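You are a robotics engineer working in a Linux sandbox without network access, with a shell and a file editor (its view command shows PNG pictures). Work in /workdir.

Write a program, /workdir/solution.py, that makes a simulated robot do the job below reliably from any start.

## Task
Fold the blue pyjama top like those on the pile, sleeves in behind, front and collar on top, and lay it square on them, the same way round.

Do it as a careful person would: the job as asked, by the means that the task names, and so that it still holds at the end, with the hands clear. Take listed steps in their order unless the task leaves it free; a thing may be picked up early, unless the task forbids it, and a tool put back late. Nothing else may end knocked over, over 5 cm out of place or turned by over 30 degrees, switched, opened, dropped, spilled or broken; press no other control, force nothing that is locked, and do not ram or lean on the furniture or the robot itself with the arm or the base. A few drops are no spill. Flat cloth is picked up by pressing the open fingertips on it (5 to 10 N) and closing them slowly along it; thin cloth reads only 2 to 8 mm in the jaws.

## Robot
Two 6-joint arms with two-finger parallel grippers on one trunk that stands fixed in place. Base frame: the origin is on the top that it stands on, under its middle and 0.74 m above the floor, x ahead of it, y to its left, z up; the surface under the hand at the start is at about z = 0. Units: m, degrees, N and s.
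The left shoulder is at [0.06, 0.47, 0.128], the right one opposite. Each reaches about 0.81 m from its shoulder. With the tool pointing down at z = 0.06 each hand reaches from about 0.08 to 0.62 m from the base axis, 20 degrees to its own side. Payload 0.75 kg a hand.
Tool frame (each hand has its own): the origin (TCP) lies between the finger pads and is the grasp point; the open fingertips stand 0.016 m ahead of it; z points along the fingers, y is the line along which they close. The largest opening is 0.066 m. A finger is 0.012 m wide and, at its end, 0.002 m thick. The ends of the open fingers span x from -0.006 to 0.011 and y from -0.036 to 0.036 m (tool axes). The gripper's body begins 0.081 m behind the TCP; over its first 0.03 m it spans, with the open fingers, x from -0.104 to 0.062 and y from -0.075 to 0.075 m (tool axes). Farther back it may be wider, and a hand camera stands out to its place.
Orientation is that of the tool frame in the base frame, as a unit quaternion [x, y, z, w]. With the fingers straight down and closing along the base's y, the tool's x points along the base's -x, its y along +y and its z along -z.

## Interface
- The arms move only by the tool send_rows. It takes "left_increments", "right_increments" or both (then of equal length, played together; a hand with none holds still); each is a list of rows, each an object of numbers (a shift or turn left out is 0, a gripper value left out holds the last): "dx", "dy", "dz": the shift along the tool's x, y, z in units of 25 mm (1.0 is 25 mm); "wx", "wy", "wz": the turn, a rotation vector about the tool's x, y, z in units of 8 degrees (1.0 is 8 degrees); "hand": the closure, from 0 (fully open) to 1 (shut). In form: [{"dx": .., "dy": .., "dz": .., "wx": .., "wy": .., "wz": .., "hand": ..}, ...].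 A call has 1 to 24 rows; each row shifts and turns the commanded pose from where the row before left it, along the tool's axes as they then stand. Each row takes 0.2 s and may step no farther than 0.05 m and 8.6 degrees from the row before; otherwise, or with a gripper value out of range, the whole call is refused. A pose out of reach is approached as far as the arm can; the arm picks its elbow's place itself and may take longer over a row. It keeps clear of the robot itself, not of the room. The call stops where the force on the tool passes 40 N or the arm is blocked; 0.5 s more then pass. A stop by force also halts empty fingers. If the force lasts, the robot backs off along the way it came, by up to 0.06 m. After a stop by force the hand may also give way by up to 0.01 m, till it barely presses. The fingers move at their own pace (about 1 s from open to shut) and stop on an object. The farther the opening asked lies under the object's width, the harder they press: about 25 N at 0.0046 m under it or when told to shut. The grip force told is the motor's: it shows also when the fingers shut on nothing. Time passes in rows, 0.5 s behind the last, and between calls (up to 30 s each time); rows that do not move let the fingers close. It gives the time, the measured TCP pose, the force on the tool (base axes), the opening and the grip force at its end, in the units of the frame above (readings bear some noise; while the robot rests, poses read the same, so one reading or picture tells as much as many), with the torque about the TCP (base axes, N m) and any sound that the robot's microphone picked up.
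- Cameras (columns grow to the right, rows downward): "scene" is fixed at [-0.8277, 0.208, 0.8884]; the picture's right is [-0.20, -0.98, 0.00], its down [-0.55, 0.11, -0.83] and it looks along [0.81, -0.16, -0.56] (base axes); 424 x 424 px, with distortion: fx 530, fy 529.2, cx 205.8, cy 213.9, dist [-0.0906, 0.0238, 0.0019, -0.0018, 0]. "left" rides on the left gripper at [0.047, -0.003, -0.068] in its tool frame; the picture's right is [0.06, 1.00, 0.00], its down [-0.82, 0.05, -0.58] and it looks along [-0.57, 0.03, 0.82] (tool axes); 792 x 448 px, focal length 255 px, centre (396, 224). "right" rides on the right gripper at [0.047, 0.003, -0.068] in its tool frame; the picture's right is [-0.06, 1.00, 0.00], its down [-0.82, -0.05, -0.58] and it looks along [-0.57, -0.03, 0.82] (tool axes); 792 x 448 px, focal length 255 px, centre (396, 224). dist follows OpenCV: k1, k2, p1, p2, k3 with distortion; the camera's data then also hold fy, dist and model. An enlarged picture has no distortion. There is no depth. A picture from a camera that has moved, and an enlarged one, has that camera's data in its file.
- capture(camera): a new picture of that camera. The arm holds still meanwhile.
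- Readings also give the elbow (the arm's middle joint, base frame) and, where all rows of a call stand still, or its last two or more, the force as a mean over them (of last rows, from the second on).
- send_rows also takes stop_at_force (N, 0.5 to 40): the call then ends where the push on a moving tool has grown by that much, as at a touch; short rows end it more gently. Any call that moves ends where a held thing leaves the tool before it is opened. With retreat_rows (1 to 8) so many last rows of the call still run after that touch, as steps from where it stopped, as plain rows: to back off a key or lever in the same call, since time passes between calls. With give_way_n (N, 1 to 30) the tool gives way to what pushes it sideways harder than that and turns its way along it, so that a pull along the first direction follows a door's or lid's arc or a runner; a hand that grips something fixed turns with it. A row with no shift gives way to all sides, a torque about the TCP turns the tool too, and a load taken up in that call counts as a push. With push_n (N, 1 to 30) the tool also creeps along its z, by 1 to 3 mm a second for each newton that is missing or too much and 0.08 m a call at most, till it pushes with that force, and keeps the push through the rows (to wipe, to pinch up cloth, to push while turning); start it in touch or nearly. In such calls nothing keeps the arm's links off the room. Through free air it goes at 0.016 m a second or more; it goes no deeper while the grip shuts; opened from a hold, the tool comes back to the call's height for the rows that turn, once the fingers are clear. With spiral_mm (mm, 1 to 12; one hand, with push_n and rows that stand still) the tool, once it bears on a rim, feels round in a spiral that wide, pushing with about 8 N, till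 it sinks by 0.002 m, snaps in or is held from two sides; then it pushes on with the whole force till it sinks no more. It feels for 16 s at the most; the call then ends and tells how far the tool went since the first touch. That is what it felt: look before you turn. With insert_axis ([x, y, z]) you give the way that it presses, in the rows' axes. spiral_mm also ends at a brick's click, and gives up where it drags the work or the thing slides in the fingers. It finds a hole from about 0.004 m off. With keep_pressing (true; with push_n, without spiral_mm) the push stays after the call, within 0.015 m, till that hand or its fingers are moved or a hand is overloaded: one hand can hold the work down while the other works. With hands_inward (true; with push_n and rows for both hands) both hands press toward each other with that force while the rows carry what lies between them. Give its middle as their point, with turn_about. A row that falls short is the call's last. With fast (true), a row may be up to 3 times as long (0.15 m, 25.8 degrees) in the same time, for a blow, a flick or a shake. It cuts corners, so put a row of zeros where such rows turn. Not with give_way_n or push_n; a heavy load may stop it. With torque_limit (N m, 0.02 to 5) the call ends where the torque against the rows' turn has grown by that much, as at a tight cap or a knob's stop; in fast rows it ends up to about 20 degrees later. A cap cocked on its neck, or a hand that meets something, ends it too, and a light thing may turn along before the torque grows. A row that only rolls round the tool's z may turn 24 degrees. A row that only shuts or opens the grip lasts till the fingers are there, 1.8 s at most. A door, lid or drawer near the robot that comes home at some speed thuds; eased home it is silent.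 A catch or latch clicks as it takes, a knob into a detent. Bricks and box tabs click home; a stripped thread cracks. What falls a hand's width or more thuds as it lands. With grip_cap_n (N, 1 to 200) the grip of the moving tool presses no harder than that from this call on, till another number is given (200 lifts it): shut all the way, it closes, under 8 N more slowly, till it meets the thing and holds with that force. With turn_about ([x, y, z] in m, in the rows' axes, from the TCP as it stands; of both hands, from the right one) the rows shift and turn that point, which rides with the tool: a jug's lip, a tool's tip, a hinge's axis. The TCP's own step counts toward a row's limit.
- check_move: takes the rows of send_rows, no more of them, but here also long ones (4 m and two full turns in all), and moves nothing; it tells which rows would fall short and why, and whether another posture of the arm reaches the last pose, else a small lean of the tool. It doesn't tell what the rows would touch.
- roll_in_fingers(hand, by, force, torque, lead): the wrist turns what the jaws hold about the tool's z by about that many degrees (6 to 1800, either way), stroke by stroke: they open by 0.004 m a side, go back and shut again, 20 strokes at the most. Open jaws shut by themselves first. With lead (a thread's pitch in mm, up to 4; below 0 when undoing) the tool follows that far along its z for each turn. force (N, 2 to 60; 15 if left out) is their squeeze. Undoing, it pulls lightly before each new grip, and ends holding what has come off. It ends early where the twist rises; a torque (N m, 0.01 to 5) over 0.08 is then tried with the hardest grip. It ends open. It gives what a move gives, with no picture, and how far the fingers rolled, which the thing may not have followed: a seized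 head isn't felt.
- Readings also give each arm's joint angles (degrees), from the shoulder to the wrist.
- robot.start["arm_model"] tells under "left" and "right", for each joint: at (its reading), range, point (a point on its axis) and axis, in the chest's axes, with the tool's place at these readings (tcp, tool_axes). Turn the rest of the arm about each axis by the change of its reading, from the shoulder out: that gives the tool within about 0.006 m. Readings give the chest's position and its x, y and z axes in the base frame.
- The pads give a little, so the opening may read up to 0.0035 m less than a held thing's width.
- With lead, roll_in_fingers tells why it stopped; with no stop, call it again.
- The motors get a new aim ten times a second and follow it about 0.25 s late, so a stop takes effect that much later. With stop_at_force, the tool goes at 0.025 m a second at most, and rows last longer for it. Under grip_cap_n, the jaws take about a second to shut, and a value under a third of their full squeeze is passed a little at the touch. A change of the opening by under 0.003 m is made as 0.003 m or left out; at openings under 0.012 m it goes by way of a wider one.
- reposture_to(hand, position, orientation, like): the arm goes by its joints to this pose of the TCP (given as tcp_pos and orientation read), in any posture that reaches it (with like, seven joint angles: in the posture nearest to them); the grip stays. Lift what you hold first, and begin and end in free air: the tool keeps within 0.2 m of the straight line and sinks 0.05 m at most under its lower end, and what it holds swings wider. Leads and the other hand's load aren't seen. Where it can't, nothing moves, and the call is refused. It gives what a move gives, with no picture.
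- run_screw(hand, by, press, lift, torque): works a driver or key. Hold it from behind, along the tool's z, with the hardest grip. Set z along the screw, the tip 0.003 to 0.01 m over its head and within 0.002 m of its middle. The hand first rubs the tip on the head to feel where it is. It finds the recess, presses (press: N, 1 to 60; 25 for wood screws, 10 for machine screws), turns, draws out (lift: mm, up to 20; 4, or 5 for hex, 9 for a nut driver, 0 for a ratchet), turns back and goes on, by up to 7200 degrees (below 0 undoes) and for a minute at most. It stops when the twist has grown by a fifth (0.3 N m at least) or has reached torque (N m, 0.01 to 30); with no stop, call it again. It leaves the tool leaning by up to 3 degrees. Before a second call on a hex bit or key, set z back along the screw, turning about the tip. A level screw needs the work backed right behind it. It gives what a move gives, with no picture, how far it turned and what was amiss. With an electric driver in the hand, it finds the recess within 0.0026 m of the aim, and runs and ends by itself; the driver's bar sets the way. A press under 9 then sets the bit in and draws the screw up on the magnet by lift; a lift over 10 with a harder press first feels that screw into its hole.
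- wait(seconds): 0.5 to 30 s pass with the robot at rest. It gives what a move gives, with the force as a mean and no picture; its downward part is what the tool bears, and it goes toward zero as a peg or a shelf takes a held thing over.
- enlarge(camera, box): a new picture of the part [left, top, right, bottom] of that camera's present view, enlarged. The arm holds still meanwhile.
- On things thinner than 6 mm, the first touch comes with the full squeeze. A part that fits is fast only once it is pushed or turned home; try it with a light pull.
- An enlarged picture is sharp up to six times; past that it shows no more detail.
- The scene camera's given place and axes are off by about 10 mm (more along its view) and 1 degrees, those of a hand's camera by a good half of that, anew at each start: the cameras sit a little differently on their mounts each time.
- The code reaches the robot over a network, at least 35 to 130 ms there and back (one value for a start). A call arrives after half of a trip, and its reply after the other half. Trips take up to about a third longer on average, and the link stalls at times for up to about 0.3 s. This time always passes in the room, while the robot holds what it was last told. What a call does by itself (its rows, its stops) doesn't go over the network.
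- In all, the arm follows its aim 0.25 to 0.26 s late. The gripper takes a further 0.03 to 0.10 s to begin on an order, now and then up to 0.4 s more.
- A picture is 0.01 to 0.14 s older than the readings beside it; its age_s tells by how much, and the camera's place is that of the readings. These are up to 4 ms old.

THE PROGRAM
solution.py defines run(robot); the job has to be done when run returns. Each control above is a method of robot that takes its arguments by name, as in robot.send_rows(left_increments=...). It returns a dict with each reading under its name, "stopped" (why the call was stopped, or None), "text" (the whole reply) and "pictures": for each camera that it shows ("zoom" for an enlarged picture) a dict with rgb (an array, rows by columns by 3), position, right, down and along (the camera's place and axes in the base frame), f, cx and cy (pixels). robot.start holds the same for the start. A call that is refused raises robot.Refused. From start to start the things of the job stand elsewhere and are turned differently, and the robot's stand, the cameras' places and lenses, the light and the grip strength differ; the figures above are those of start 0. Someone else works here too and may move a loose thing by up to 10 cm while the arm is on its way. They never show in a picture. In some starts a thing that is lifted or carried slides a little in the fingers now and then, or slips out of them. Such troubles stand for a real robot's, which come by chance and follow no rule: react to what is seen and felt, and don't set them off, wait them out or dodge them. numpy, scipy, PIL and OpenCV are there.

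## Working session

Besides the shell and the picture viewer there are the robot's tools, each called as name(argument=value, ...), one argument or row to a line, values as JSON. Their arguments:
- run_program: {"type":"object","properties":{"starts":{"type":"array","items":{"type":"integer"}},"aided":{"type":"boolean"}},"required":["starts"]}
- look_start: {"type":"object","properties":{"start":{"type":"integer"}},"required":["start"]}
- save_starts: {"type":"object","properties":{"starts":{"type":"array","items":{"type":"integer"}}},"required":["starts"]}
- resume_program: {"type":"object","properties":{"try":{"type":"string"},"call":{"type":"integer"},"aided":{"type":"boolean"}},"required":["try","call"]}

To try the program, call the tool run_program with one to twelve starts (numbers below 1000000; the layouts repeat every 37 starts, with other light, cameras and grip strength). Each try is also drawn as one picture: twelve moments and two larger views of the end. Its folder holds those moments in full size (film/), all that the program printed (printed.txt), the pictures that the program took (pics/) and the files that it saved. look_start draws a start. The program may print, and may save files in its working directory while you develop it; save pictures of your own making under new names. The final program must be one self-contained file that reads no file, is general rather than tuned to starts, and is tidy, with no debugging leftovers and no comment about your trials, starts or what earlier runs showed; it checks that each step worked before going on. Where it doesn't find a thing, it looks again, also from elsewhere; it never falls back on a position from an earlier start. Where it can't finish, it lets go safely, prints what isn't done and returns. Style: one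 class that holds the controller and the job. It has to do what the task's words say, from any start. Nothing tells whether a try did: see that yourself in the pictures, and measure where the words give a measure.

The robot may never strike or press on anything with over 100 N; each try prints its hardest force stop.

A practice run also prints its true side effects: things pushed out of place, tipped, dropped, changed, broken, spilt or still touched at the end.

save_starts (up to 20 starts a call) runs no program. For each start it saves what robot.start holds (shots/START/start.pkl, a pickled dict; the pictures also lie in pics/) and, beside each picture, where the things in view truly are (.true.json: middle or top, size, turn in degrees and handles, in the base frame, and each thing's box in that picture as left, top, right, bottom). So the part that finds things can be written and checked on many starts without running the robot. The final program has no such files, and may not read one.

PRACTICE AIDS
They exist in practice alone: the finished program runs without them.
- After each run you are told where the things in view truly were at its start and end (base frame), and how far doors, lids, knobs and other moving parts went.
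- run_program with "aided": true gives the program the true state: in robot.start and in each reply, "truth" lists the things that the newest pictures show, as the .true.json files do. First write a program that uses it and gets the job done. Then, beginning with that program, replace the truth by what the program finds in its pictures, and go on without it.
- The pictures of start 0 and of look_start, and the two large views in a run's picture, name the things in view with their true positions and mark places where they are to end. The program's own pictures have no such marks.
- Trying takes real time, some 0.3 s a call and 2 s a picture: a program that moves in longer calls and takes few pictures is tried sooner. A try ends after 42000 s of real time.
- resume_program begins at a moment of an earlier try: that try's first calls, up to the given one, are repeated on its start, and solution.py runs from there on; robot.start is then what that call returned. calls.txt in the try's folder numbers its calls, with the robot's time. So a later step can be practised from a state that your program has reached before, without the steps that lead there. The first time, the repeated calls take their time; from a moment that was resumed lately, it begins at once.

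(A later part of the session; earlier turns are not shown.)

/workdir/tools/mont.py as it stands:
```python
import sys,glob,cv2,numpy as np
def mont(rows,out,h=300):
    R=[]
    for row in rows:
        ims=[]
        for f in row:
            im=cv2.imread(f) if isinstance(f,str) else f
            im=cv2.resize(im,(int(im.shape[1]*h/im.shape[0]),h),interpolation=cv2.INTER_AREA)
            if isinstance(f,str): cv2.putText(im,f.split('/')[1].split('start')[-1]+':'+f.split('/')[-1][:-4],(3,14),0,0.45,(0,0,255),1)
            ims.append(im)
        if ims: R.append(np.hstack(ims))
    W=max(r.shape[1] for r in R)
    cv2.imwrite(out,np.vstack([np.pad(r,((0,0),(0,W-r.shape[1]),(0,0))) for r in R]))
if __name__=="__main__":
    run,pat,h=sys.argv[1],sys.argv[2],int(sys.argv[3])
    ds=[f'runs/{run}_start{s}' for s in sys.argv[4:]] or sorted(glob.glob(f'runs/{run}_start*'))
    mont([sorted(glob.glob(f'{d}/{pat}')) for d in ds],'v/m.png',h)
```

View /workdir/v/a.png

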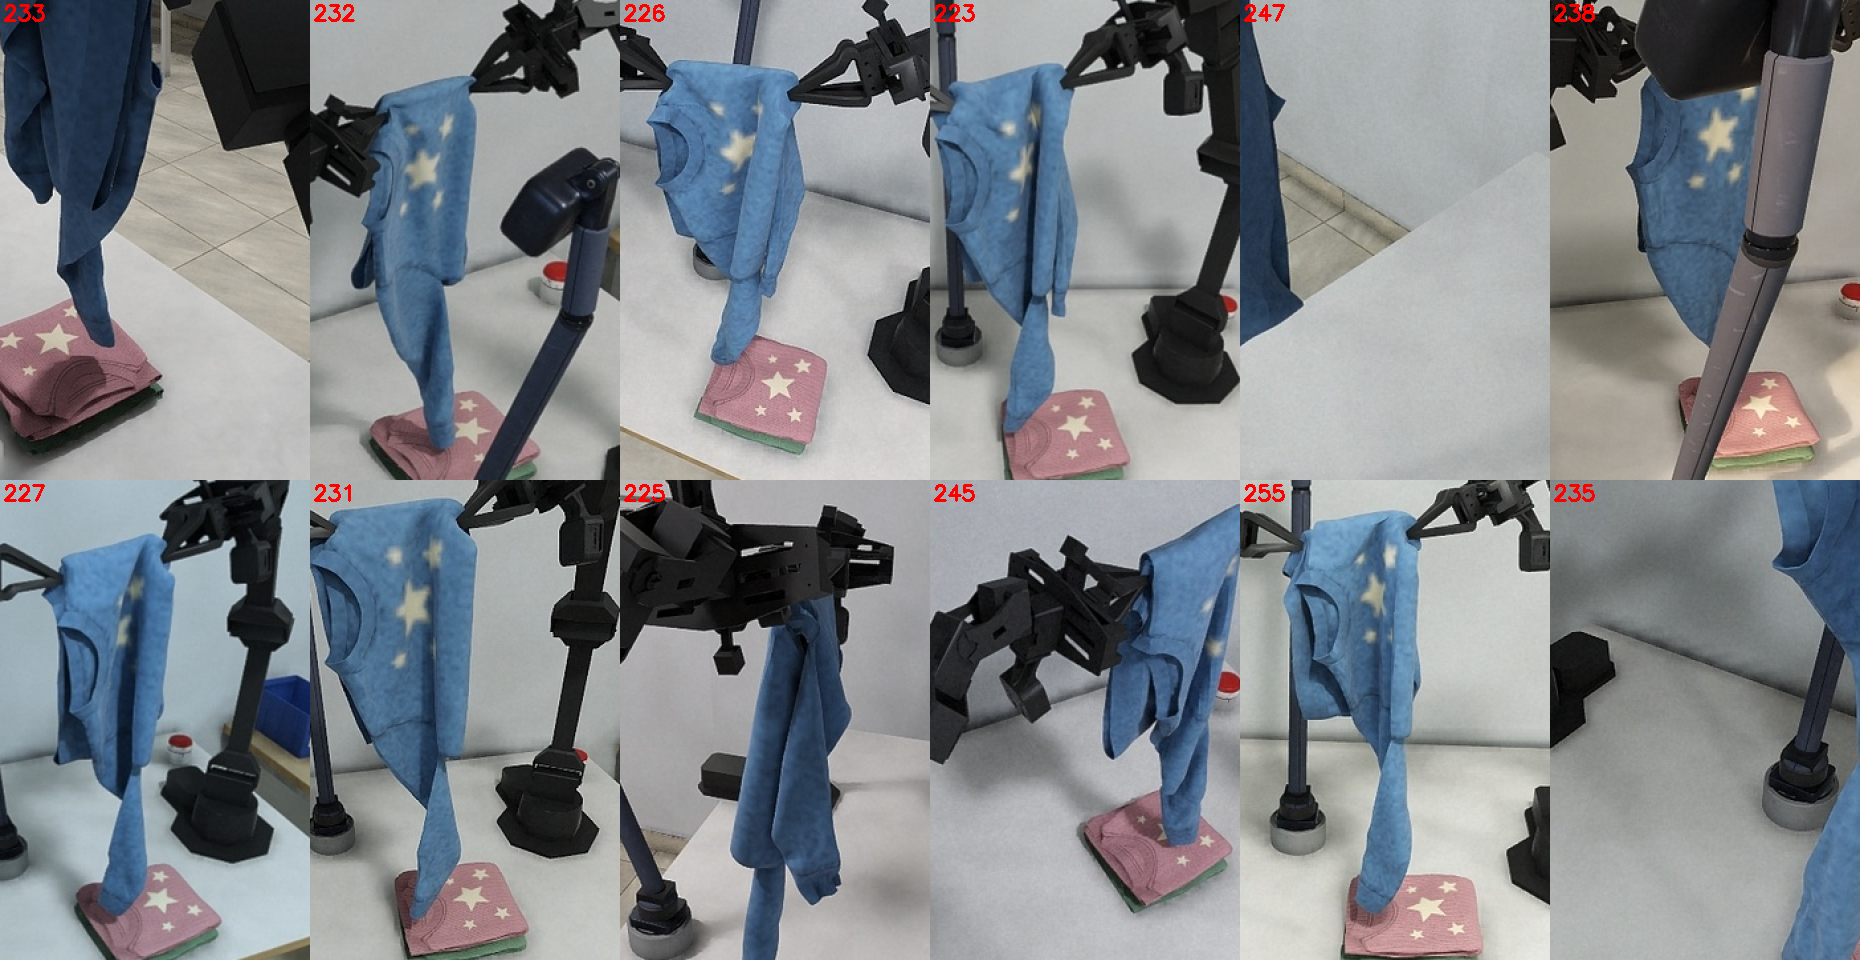

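```bash
cd /workdir && for s in 233 232 226 223 247 238 227 231 225 245 255 235; do echo "== $s"; grep -E "^(\[pinch|      press|   #)" runs/022_start$s/log.txt | sed -e 's/ t=.*wall=[0-9]*//' | cut -c1-190; done; grep -n "push_n" runs/022_start255/calls.txt | head -3 | cut -c1-600
```

```text
== 233
   #85 send_rows ['push_n']: stopped in row 6 (left hand): the held thing left the tool; the commanded pose is now the measured one
      press #85 66 {'left': 18.9, 'right': 22.0}
[pinch True] #86 | l [0.19  0.199 0.02 ] e[-1. -1. -0.] F[-0.4, 1.3, -0.5] g5.1 | r [ 0.27  -0.013  0.019] e[ 1. -0.  0.] F[0.0, 1.3, 0.4] g4.8
      press #238 31 {'left': 4.8, 'right': 4.0}
[pinch True] #238 | l [ 0.295 -0.076  0.023] e[ 2. -2.  9.] F[-2.5, 7.4, 6.9] g4.8 | r [ 0.303 -0.252  0.02 ] e[4. 4. 7.] F[2.2, 0.2, 8.0] g4.0
      press #257 45 {'left': 7.3, 'right': 4.6}
[pinch True] #257 | l [ 0.376 -0.059  0.023] e[-0. -4.  8.] F[-4.4, 7.0, 8.8] g7.3 | r [ 0.231 -0.058  0.022] e[ 6.  5. 14.] F[-1.5, -5.3, 9.3] g4.6
== 232
   #177 send_rows ['push_n']: stopped in row 5 (right hand): the held thing left the tool; the commanded pose is now the measured one
      press #177 66 {'left': 44.1, 'right': 42.6}
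[pinch True] #178 | l [0.139 0.157 0.018] e[ 0. -0.  0.] F[-0.2, 0.4, 0.7] g3.2 | r [ 0.204 -0.061  0.02 ] e[-0.  0.  0.] F[0.3, -0.7, 0.9] g4.6
      press #200 31 {'left': 4.8, 'right': 5.7}
[pinch True] #200 | l [0.39  0.254 0.02 ] e[ 1. -3.  8.] F[1.9, -2.3, 7.0] g4.8 | r [0.402 0.079 0.024] e[ 1.  4. 11.] F[-7.7, -11.0, 7.4] g5.7
      press #219 45 {'left': 4.4, 'right': 6.7}
[pinch True] #219 | l [0.464 0.061 0.02 ] e[ 3. -2.  9.] F[4.8, -4.3, 11.1] g4.4 | r [0.316 0.056 0.024] e[1. 5. 9.] F[-3.2, -5.9, 8.9] g6.7
== 226
   #164 send_rows ['push_n']: stopped in row 7 (right hand): the force on the tool passed its limit at 49 N (the readings are from after the stop); the commanded pose is now the measured one
      press #164 66 {'left': 5.7, 'right': 3.8}
[pinch True] #164 | l [ 0.148 -0.045  0.02 ] e[0. 0. 0.] F[-0.1, -1.7, 2.4] g5.7 | r [ 0.215 -0.264  0.017] e[0. 0. 0.] F[0.0, 0.8, 2.5] g3.8
      press #186 31 {'left': 4.6, 'right': 4.9}
[pinch True] #186 | l [ 0.242 -0.08   0.023] e[ 3. -3. 10.] F[-0.7, 5.7, 7.0] g4.6 | r [ 0.247 -0.256  0.021] e[3. 0. 8.] F[1.1, 0.2, 7.8] g4.9
      press #209 45 {'left': 4.3, 'right': 4.6}
[pinch True] #209 | l [ 0.321 -0.058  0.021] e[ 1. -3.  8.] F[4.5, -6.9, 9.6] g4.3 | r [ 0.176 -0.059  0.021] e[1. 1. 8.] F[-0.4, -2.9, 10.2] g4.6
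== 223
      press #198 66 {'left': 5.5, 'right': 4.1}
[pinch True] #198 | l [ 0.271 -0.075  0.019] e[-9. -3.  9.] F[-5.5, 0.0, 7.7] g5.5 | r [ 0.369 -0.281  0.018] e[ 1. -0.  8.] F[-4.7, -5.6, 15.5] g4.1
      press #220 31 {'left': 3.5, 'right': 3.9}
[pinch True] #220 | l [ 0.286 -0.071  0.022] e[5. 1. 8.] F[-1.5, 6.3, 6.5] g3.5 | r [ 0.29  -0.244  0.021] e[2. 5. 7.] F[1.0, 1.0, 6.2] g3.9
      press #239 45 {'left': 6.9, 'right': 3.8}
[pinch True] #239 | l [ 0.368 -0.053  0.022] e[ 2. -2.  9.] F[0.3, -1.0, 8.8] g6.9 | r [ 0.221 -0.052  0.021] e[ 2.  5. 10.] F[0.2, -0.9, 9.6] g3.8
== 247
      press #98 66 {'left': 4.8, 'right': 4.4}
[pinch True] #98 | l [0.266 0.106 0.019] e[-0. -2.  9.] F[-2.2, 1.0, 8.2] g4.8 | r [ 0.337 -0.107  0.018] e[1. 1. 9.] F[-1.6, -3.5, 8.5] g4.4
      press #243 31 {'left': 2.7, 'right': 3.8}
[pinch True] #243 | l [ 0.299 -0.075  0.021] e[ 5. -3. 10.] F[-0.1, 1.8, 7.6] g2.7 | r [ 0.306 -0.246  0.02 ] e[5. 2. 8.] F[-0.8, 0.4, 6.5] g3.8
      press #262 45 {'left': 6.9, 'right': 4.0}
[pinch True] #262 | l [ 0.393 -0.049  0.022] e[ 3. -6. 10.] F[-8.3, 13.5, 8.5] g6.9 | r [ 0.25  -0.055  0.021] e[ 3.  2. 13.] F[-1.9, -2.7, 9.7] g4.0
== 238
   #193 send_rows ['push_n']: stopped in row 7 (left hand): the force on the tool passed its limit at 44 N (the readings are from after the stop); the commanded pose is now the measured one
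      press #193 66 {'left': 5.0, 'right': 5.0}
[pinch True] #193 | l [0.15  0.264 0.018] e[0. 0. 0.] F[1.7, 2.6, 9.6] g5.0 | r [0.169 0.038 0.018] e[0. 0. 0.] F[0.6, 1.2, 1.1] g5.0
      press #215 31 {'left': 6.7, 'right': 3.2}
[pinch True] #215 | l [0.392 0.254 0.019] e[ 0. -3.  8.] F[1.4, -1.4, 7.3] g6.7 | r [0.4   0.08  0.022] e[ 2.  3. 10.] F[5.7, 9.5, 8.5] g3.2
      press #234 45 {'left': 4.5, 'right': 3.7}
[pinch True] #234 | l [0.463 0.06  0.02 ] e[ 1. -2.  8.] F[-1.5, 1.9, 6.8] g4.5 | r [0.313 0.06  0.022] e[2. 3. 9.] F[-2.3, -4.3, 9.0] g3.7
== 227
      press #172 66 {'left': 4.9, 'right': 4.6}
[pinch True] #172 | l [ 0.113 -0.104  0.018] e[-7.  3.  7.] F[-5.2, 3.6, 6.0] g4.9 | r [ 0.162 -0.322  0.017] e[1. 2. 8.] F[-3.6, -6.0, 23.0] g4.6
      press #194 31 {'left': 3.5, 'right': 4.1}
[pinch True] #194 | l [ 0.22  -0.074  0.022] e[5. 5. 7.] F[-1.6, 9.5, 5.6] g3.5 | r [ 0.231 -0.253  0.022] e[2. 4. 9.] F[0.5, 1.2, 7.5] g4.1
      press #213 45 {'left': 4.6, 'right': 3.8}
[pinch True] #213 | l [ 0.303 -0.053  0.02 ] e[5. 5. 8.] F[-4.3, 10.4, 4.5] g4.6 | r [ 0.154 -0.06   0.02 ] e[-0.  5.  8.] F[0.5, 3.2, 7.9] g3.8
== 231
      press #172 66 {'left': 6.2, 'right': 4.3}
[pinch True] #172 | l [0.223 0.034 0.018] e[-1.  3.  8.] F[-2.2, 7.1, 10.5] g6.2 | r [ 0.321 -0.166  0.016] e[1. 0. 8.] F[-5.3, -5.1, 8.1] g4.3
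      press #194 31 {'left': 5.6, 'right': 4.6}
[pinch True] #194 | l [ 0.306 -0.077  0.021] e[2. 3. 8.] F[-2.9, 7.7, 6.5] g5.6 | r [ 0.303 -0.253  0.019] e[3. 3. 7.] F[1.8, 2.5, 6.3] g4.6
      press #213 45 {'left': 6.9, 'right': 4.3}
[pinch True] #213 | l [ 0.392 -0.062  0.023] e[ 2. -0.  9.] F[-3.4, 7.2, 6.9] g6.9 | r [ 0.253 -0.056  0.021] e[ 4.  4. 14.] F[-0.7, -1.9, 9.8] g4.3
== 225
      press #189 66 {'left': 4.3, 'right': 5.3}
[pinch True] #189 | l [0.086 0.275 0.017] e[1. 1. 8.] F[-1.9, 1.9, 8.3] g4.3 | r [0.267 0.135 0.022] e[ 3. -3.  7.] F[-2.9, -9.4, 8.9] g5.3
      press #211 31 {'left': 0.0, 'right': 2.9}
      press #215 34 {'left': 6.2}
[pinch True] #215 | l [0.383 0.259 0.019] e[3. 1. 8.] F[1.0, -0.3, 5.9] g6.2 | r [0.398 0.078 0.025] e[ 3. -2.  7.] F[-3.7, -5.2, 7.0] g2.9
      press #234 45 {'left': 3.4, 'right': 4.3}
[pinch True] #234 | l [0.453 0.062 0.019] e[3. 2. 8.] F[2.5, -1.4, 7.6] g3.4 | r [0.306 0.056 0.024] e[ 3. -1.  9.] F[-1.8, -2.7, 9.6] g4.3
== 245
      press #177 66 {'left': 5.3, 'right': 7.2}
[pinch True] #177 | l [0.046 0.287 0.016] e[ 3. -4.  8.] F[-2.3, -1.8, 10.1] g5.3 | r [0.216 0.136 0.02 ] e[-0. -7.  6.] F[-1.1, 3.7, 9.0] g7.2
      press #199 31 {'left': 2.7, 'right': 6.1}
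[pinch True] #199 | l [0.372 0.264 0.02 ] e[ 4. -2.  8.] F[0.8, -2.5, 6.7] g2.7 | r [0.383 0.091 0.023] e[ 6. -2.  8.] F[-7.8, -11.0, 7.0] g6.1
   #200 send_rows []: stopped in row 4 (left hand): the held thing left the tool; the commanded pose is now the measured one
      press #214 31 {'left': 2.3, 'right': 1.9}
[pinch True] #214 | l [0.377 0.273 0.02 ] e[ 0. -4.  8.] F[-0.2, -0.9, 6.0] g2.3 | r [0.4   0.106 0.024] e[ 3. 10. 14.] F[-6.5, -9.0, 7.3] g1.9
      press #233 45 {'left': 6.5, 'right': 7.2}
[pinch True] #233 | l [0.448 0.089 0.019] e[1. 1. 8.] F[1.2, 0.5, 8.1] g6.5 | r [0.302 0.074 0.023] e[ 2. 10.  9.] F[4.5, 9.8, 7.4] g7.2
== 255
   #188 send_rows ['push_n']: stopped in row 7 (right hand): the force on the tool passed its limit at 52 N (the readings are from after the stop); the commanded pose is now the measured one
      press #188 66 {'left': 7.9, 'right': 4.8}
[pinch True] #188 | l [ 0.116 -0.02   0.022] e[0. 0. 0.] F[0.9, -2.1, 4.5] g7.9 | r [ 0.144 -0.238  0.018] e[0. 0. 0.] F[0.8, 1.7, 2.3] g4.8
      press #210 31 {'left': 3.1, 'right': 3.2}
[pinch True] #210 | l [ 0.249 -0.055  0.023] e[ 2. -3.  9.] F[0.1, 1.3, 6.3] g3.1 | r [ 0.257 -0.232  0.021] e[4. 1. 9.] F[1.4, 1.2, 7.1] g3.2
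      press #229 45 {'left': 4.4, 'right': 4.6}
[pinch True] #229 | l [ 0.349 -0.042  0.021] e[-0. -4.  8.] F[-3.1, 5.2, 9.4] g4.4 | r [ 0.21  -0.031  0.02 ] e[ 5. -0. 10.] F[-0.4, -1.8, 8.4] g4.6
== 235
      press #85 66 {'left': 6.1, 'right': 4.5}
[pinch True] #85 | l [0.272 0.129 0.018] e[0. 3. 8.] F[-0.4, 2.1, 9.0] g6.1 | r [ 0.339 -0.088  0.018] e[-2. -0.  9.] F[-5.6, -5.5, 8.2] g4.5
      press #215 31 {'left': 4.6, 'right': 4.5}
[pinch True] #215 | l [ 0.299 -0.074  0.022] e[2. 1. 9.] F[-1.7, 5.2, 6.3] g4.6 | r [ 0.308 -0.249  0.019] e[4. 0. 8.] F[0.8, -0.5, 6.8] g4.5
      press #234 45 {'left': 6.2, 'right': 4.5}
[pinch True] #234 | l [ 0.384 -0.055  0.023] e[ 1. -1.  9.] F[-5.3, 7.9, 8.2] g6.2 | r [ 0.247 -0.056  0.021] e[ 4.  2. 13.] F[-1.2, -5.5, 8.6] g4.5
```

```bash
cd /workdir && python3 tools/pk.py 022 'L,A#0' 290 a 233 232 226 225 245 255 235 238
```

```text
(no output)
```

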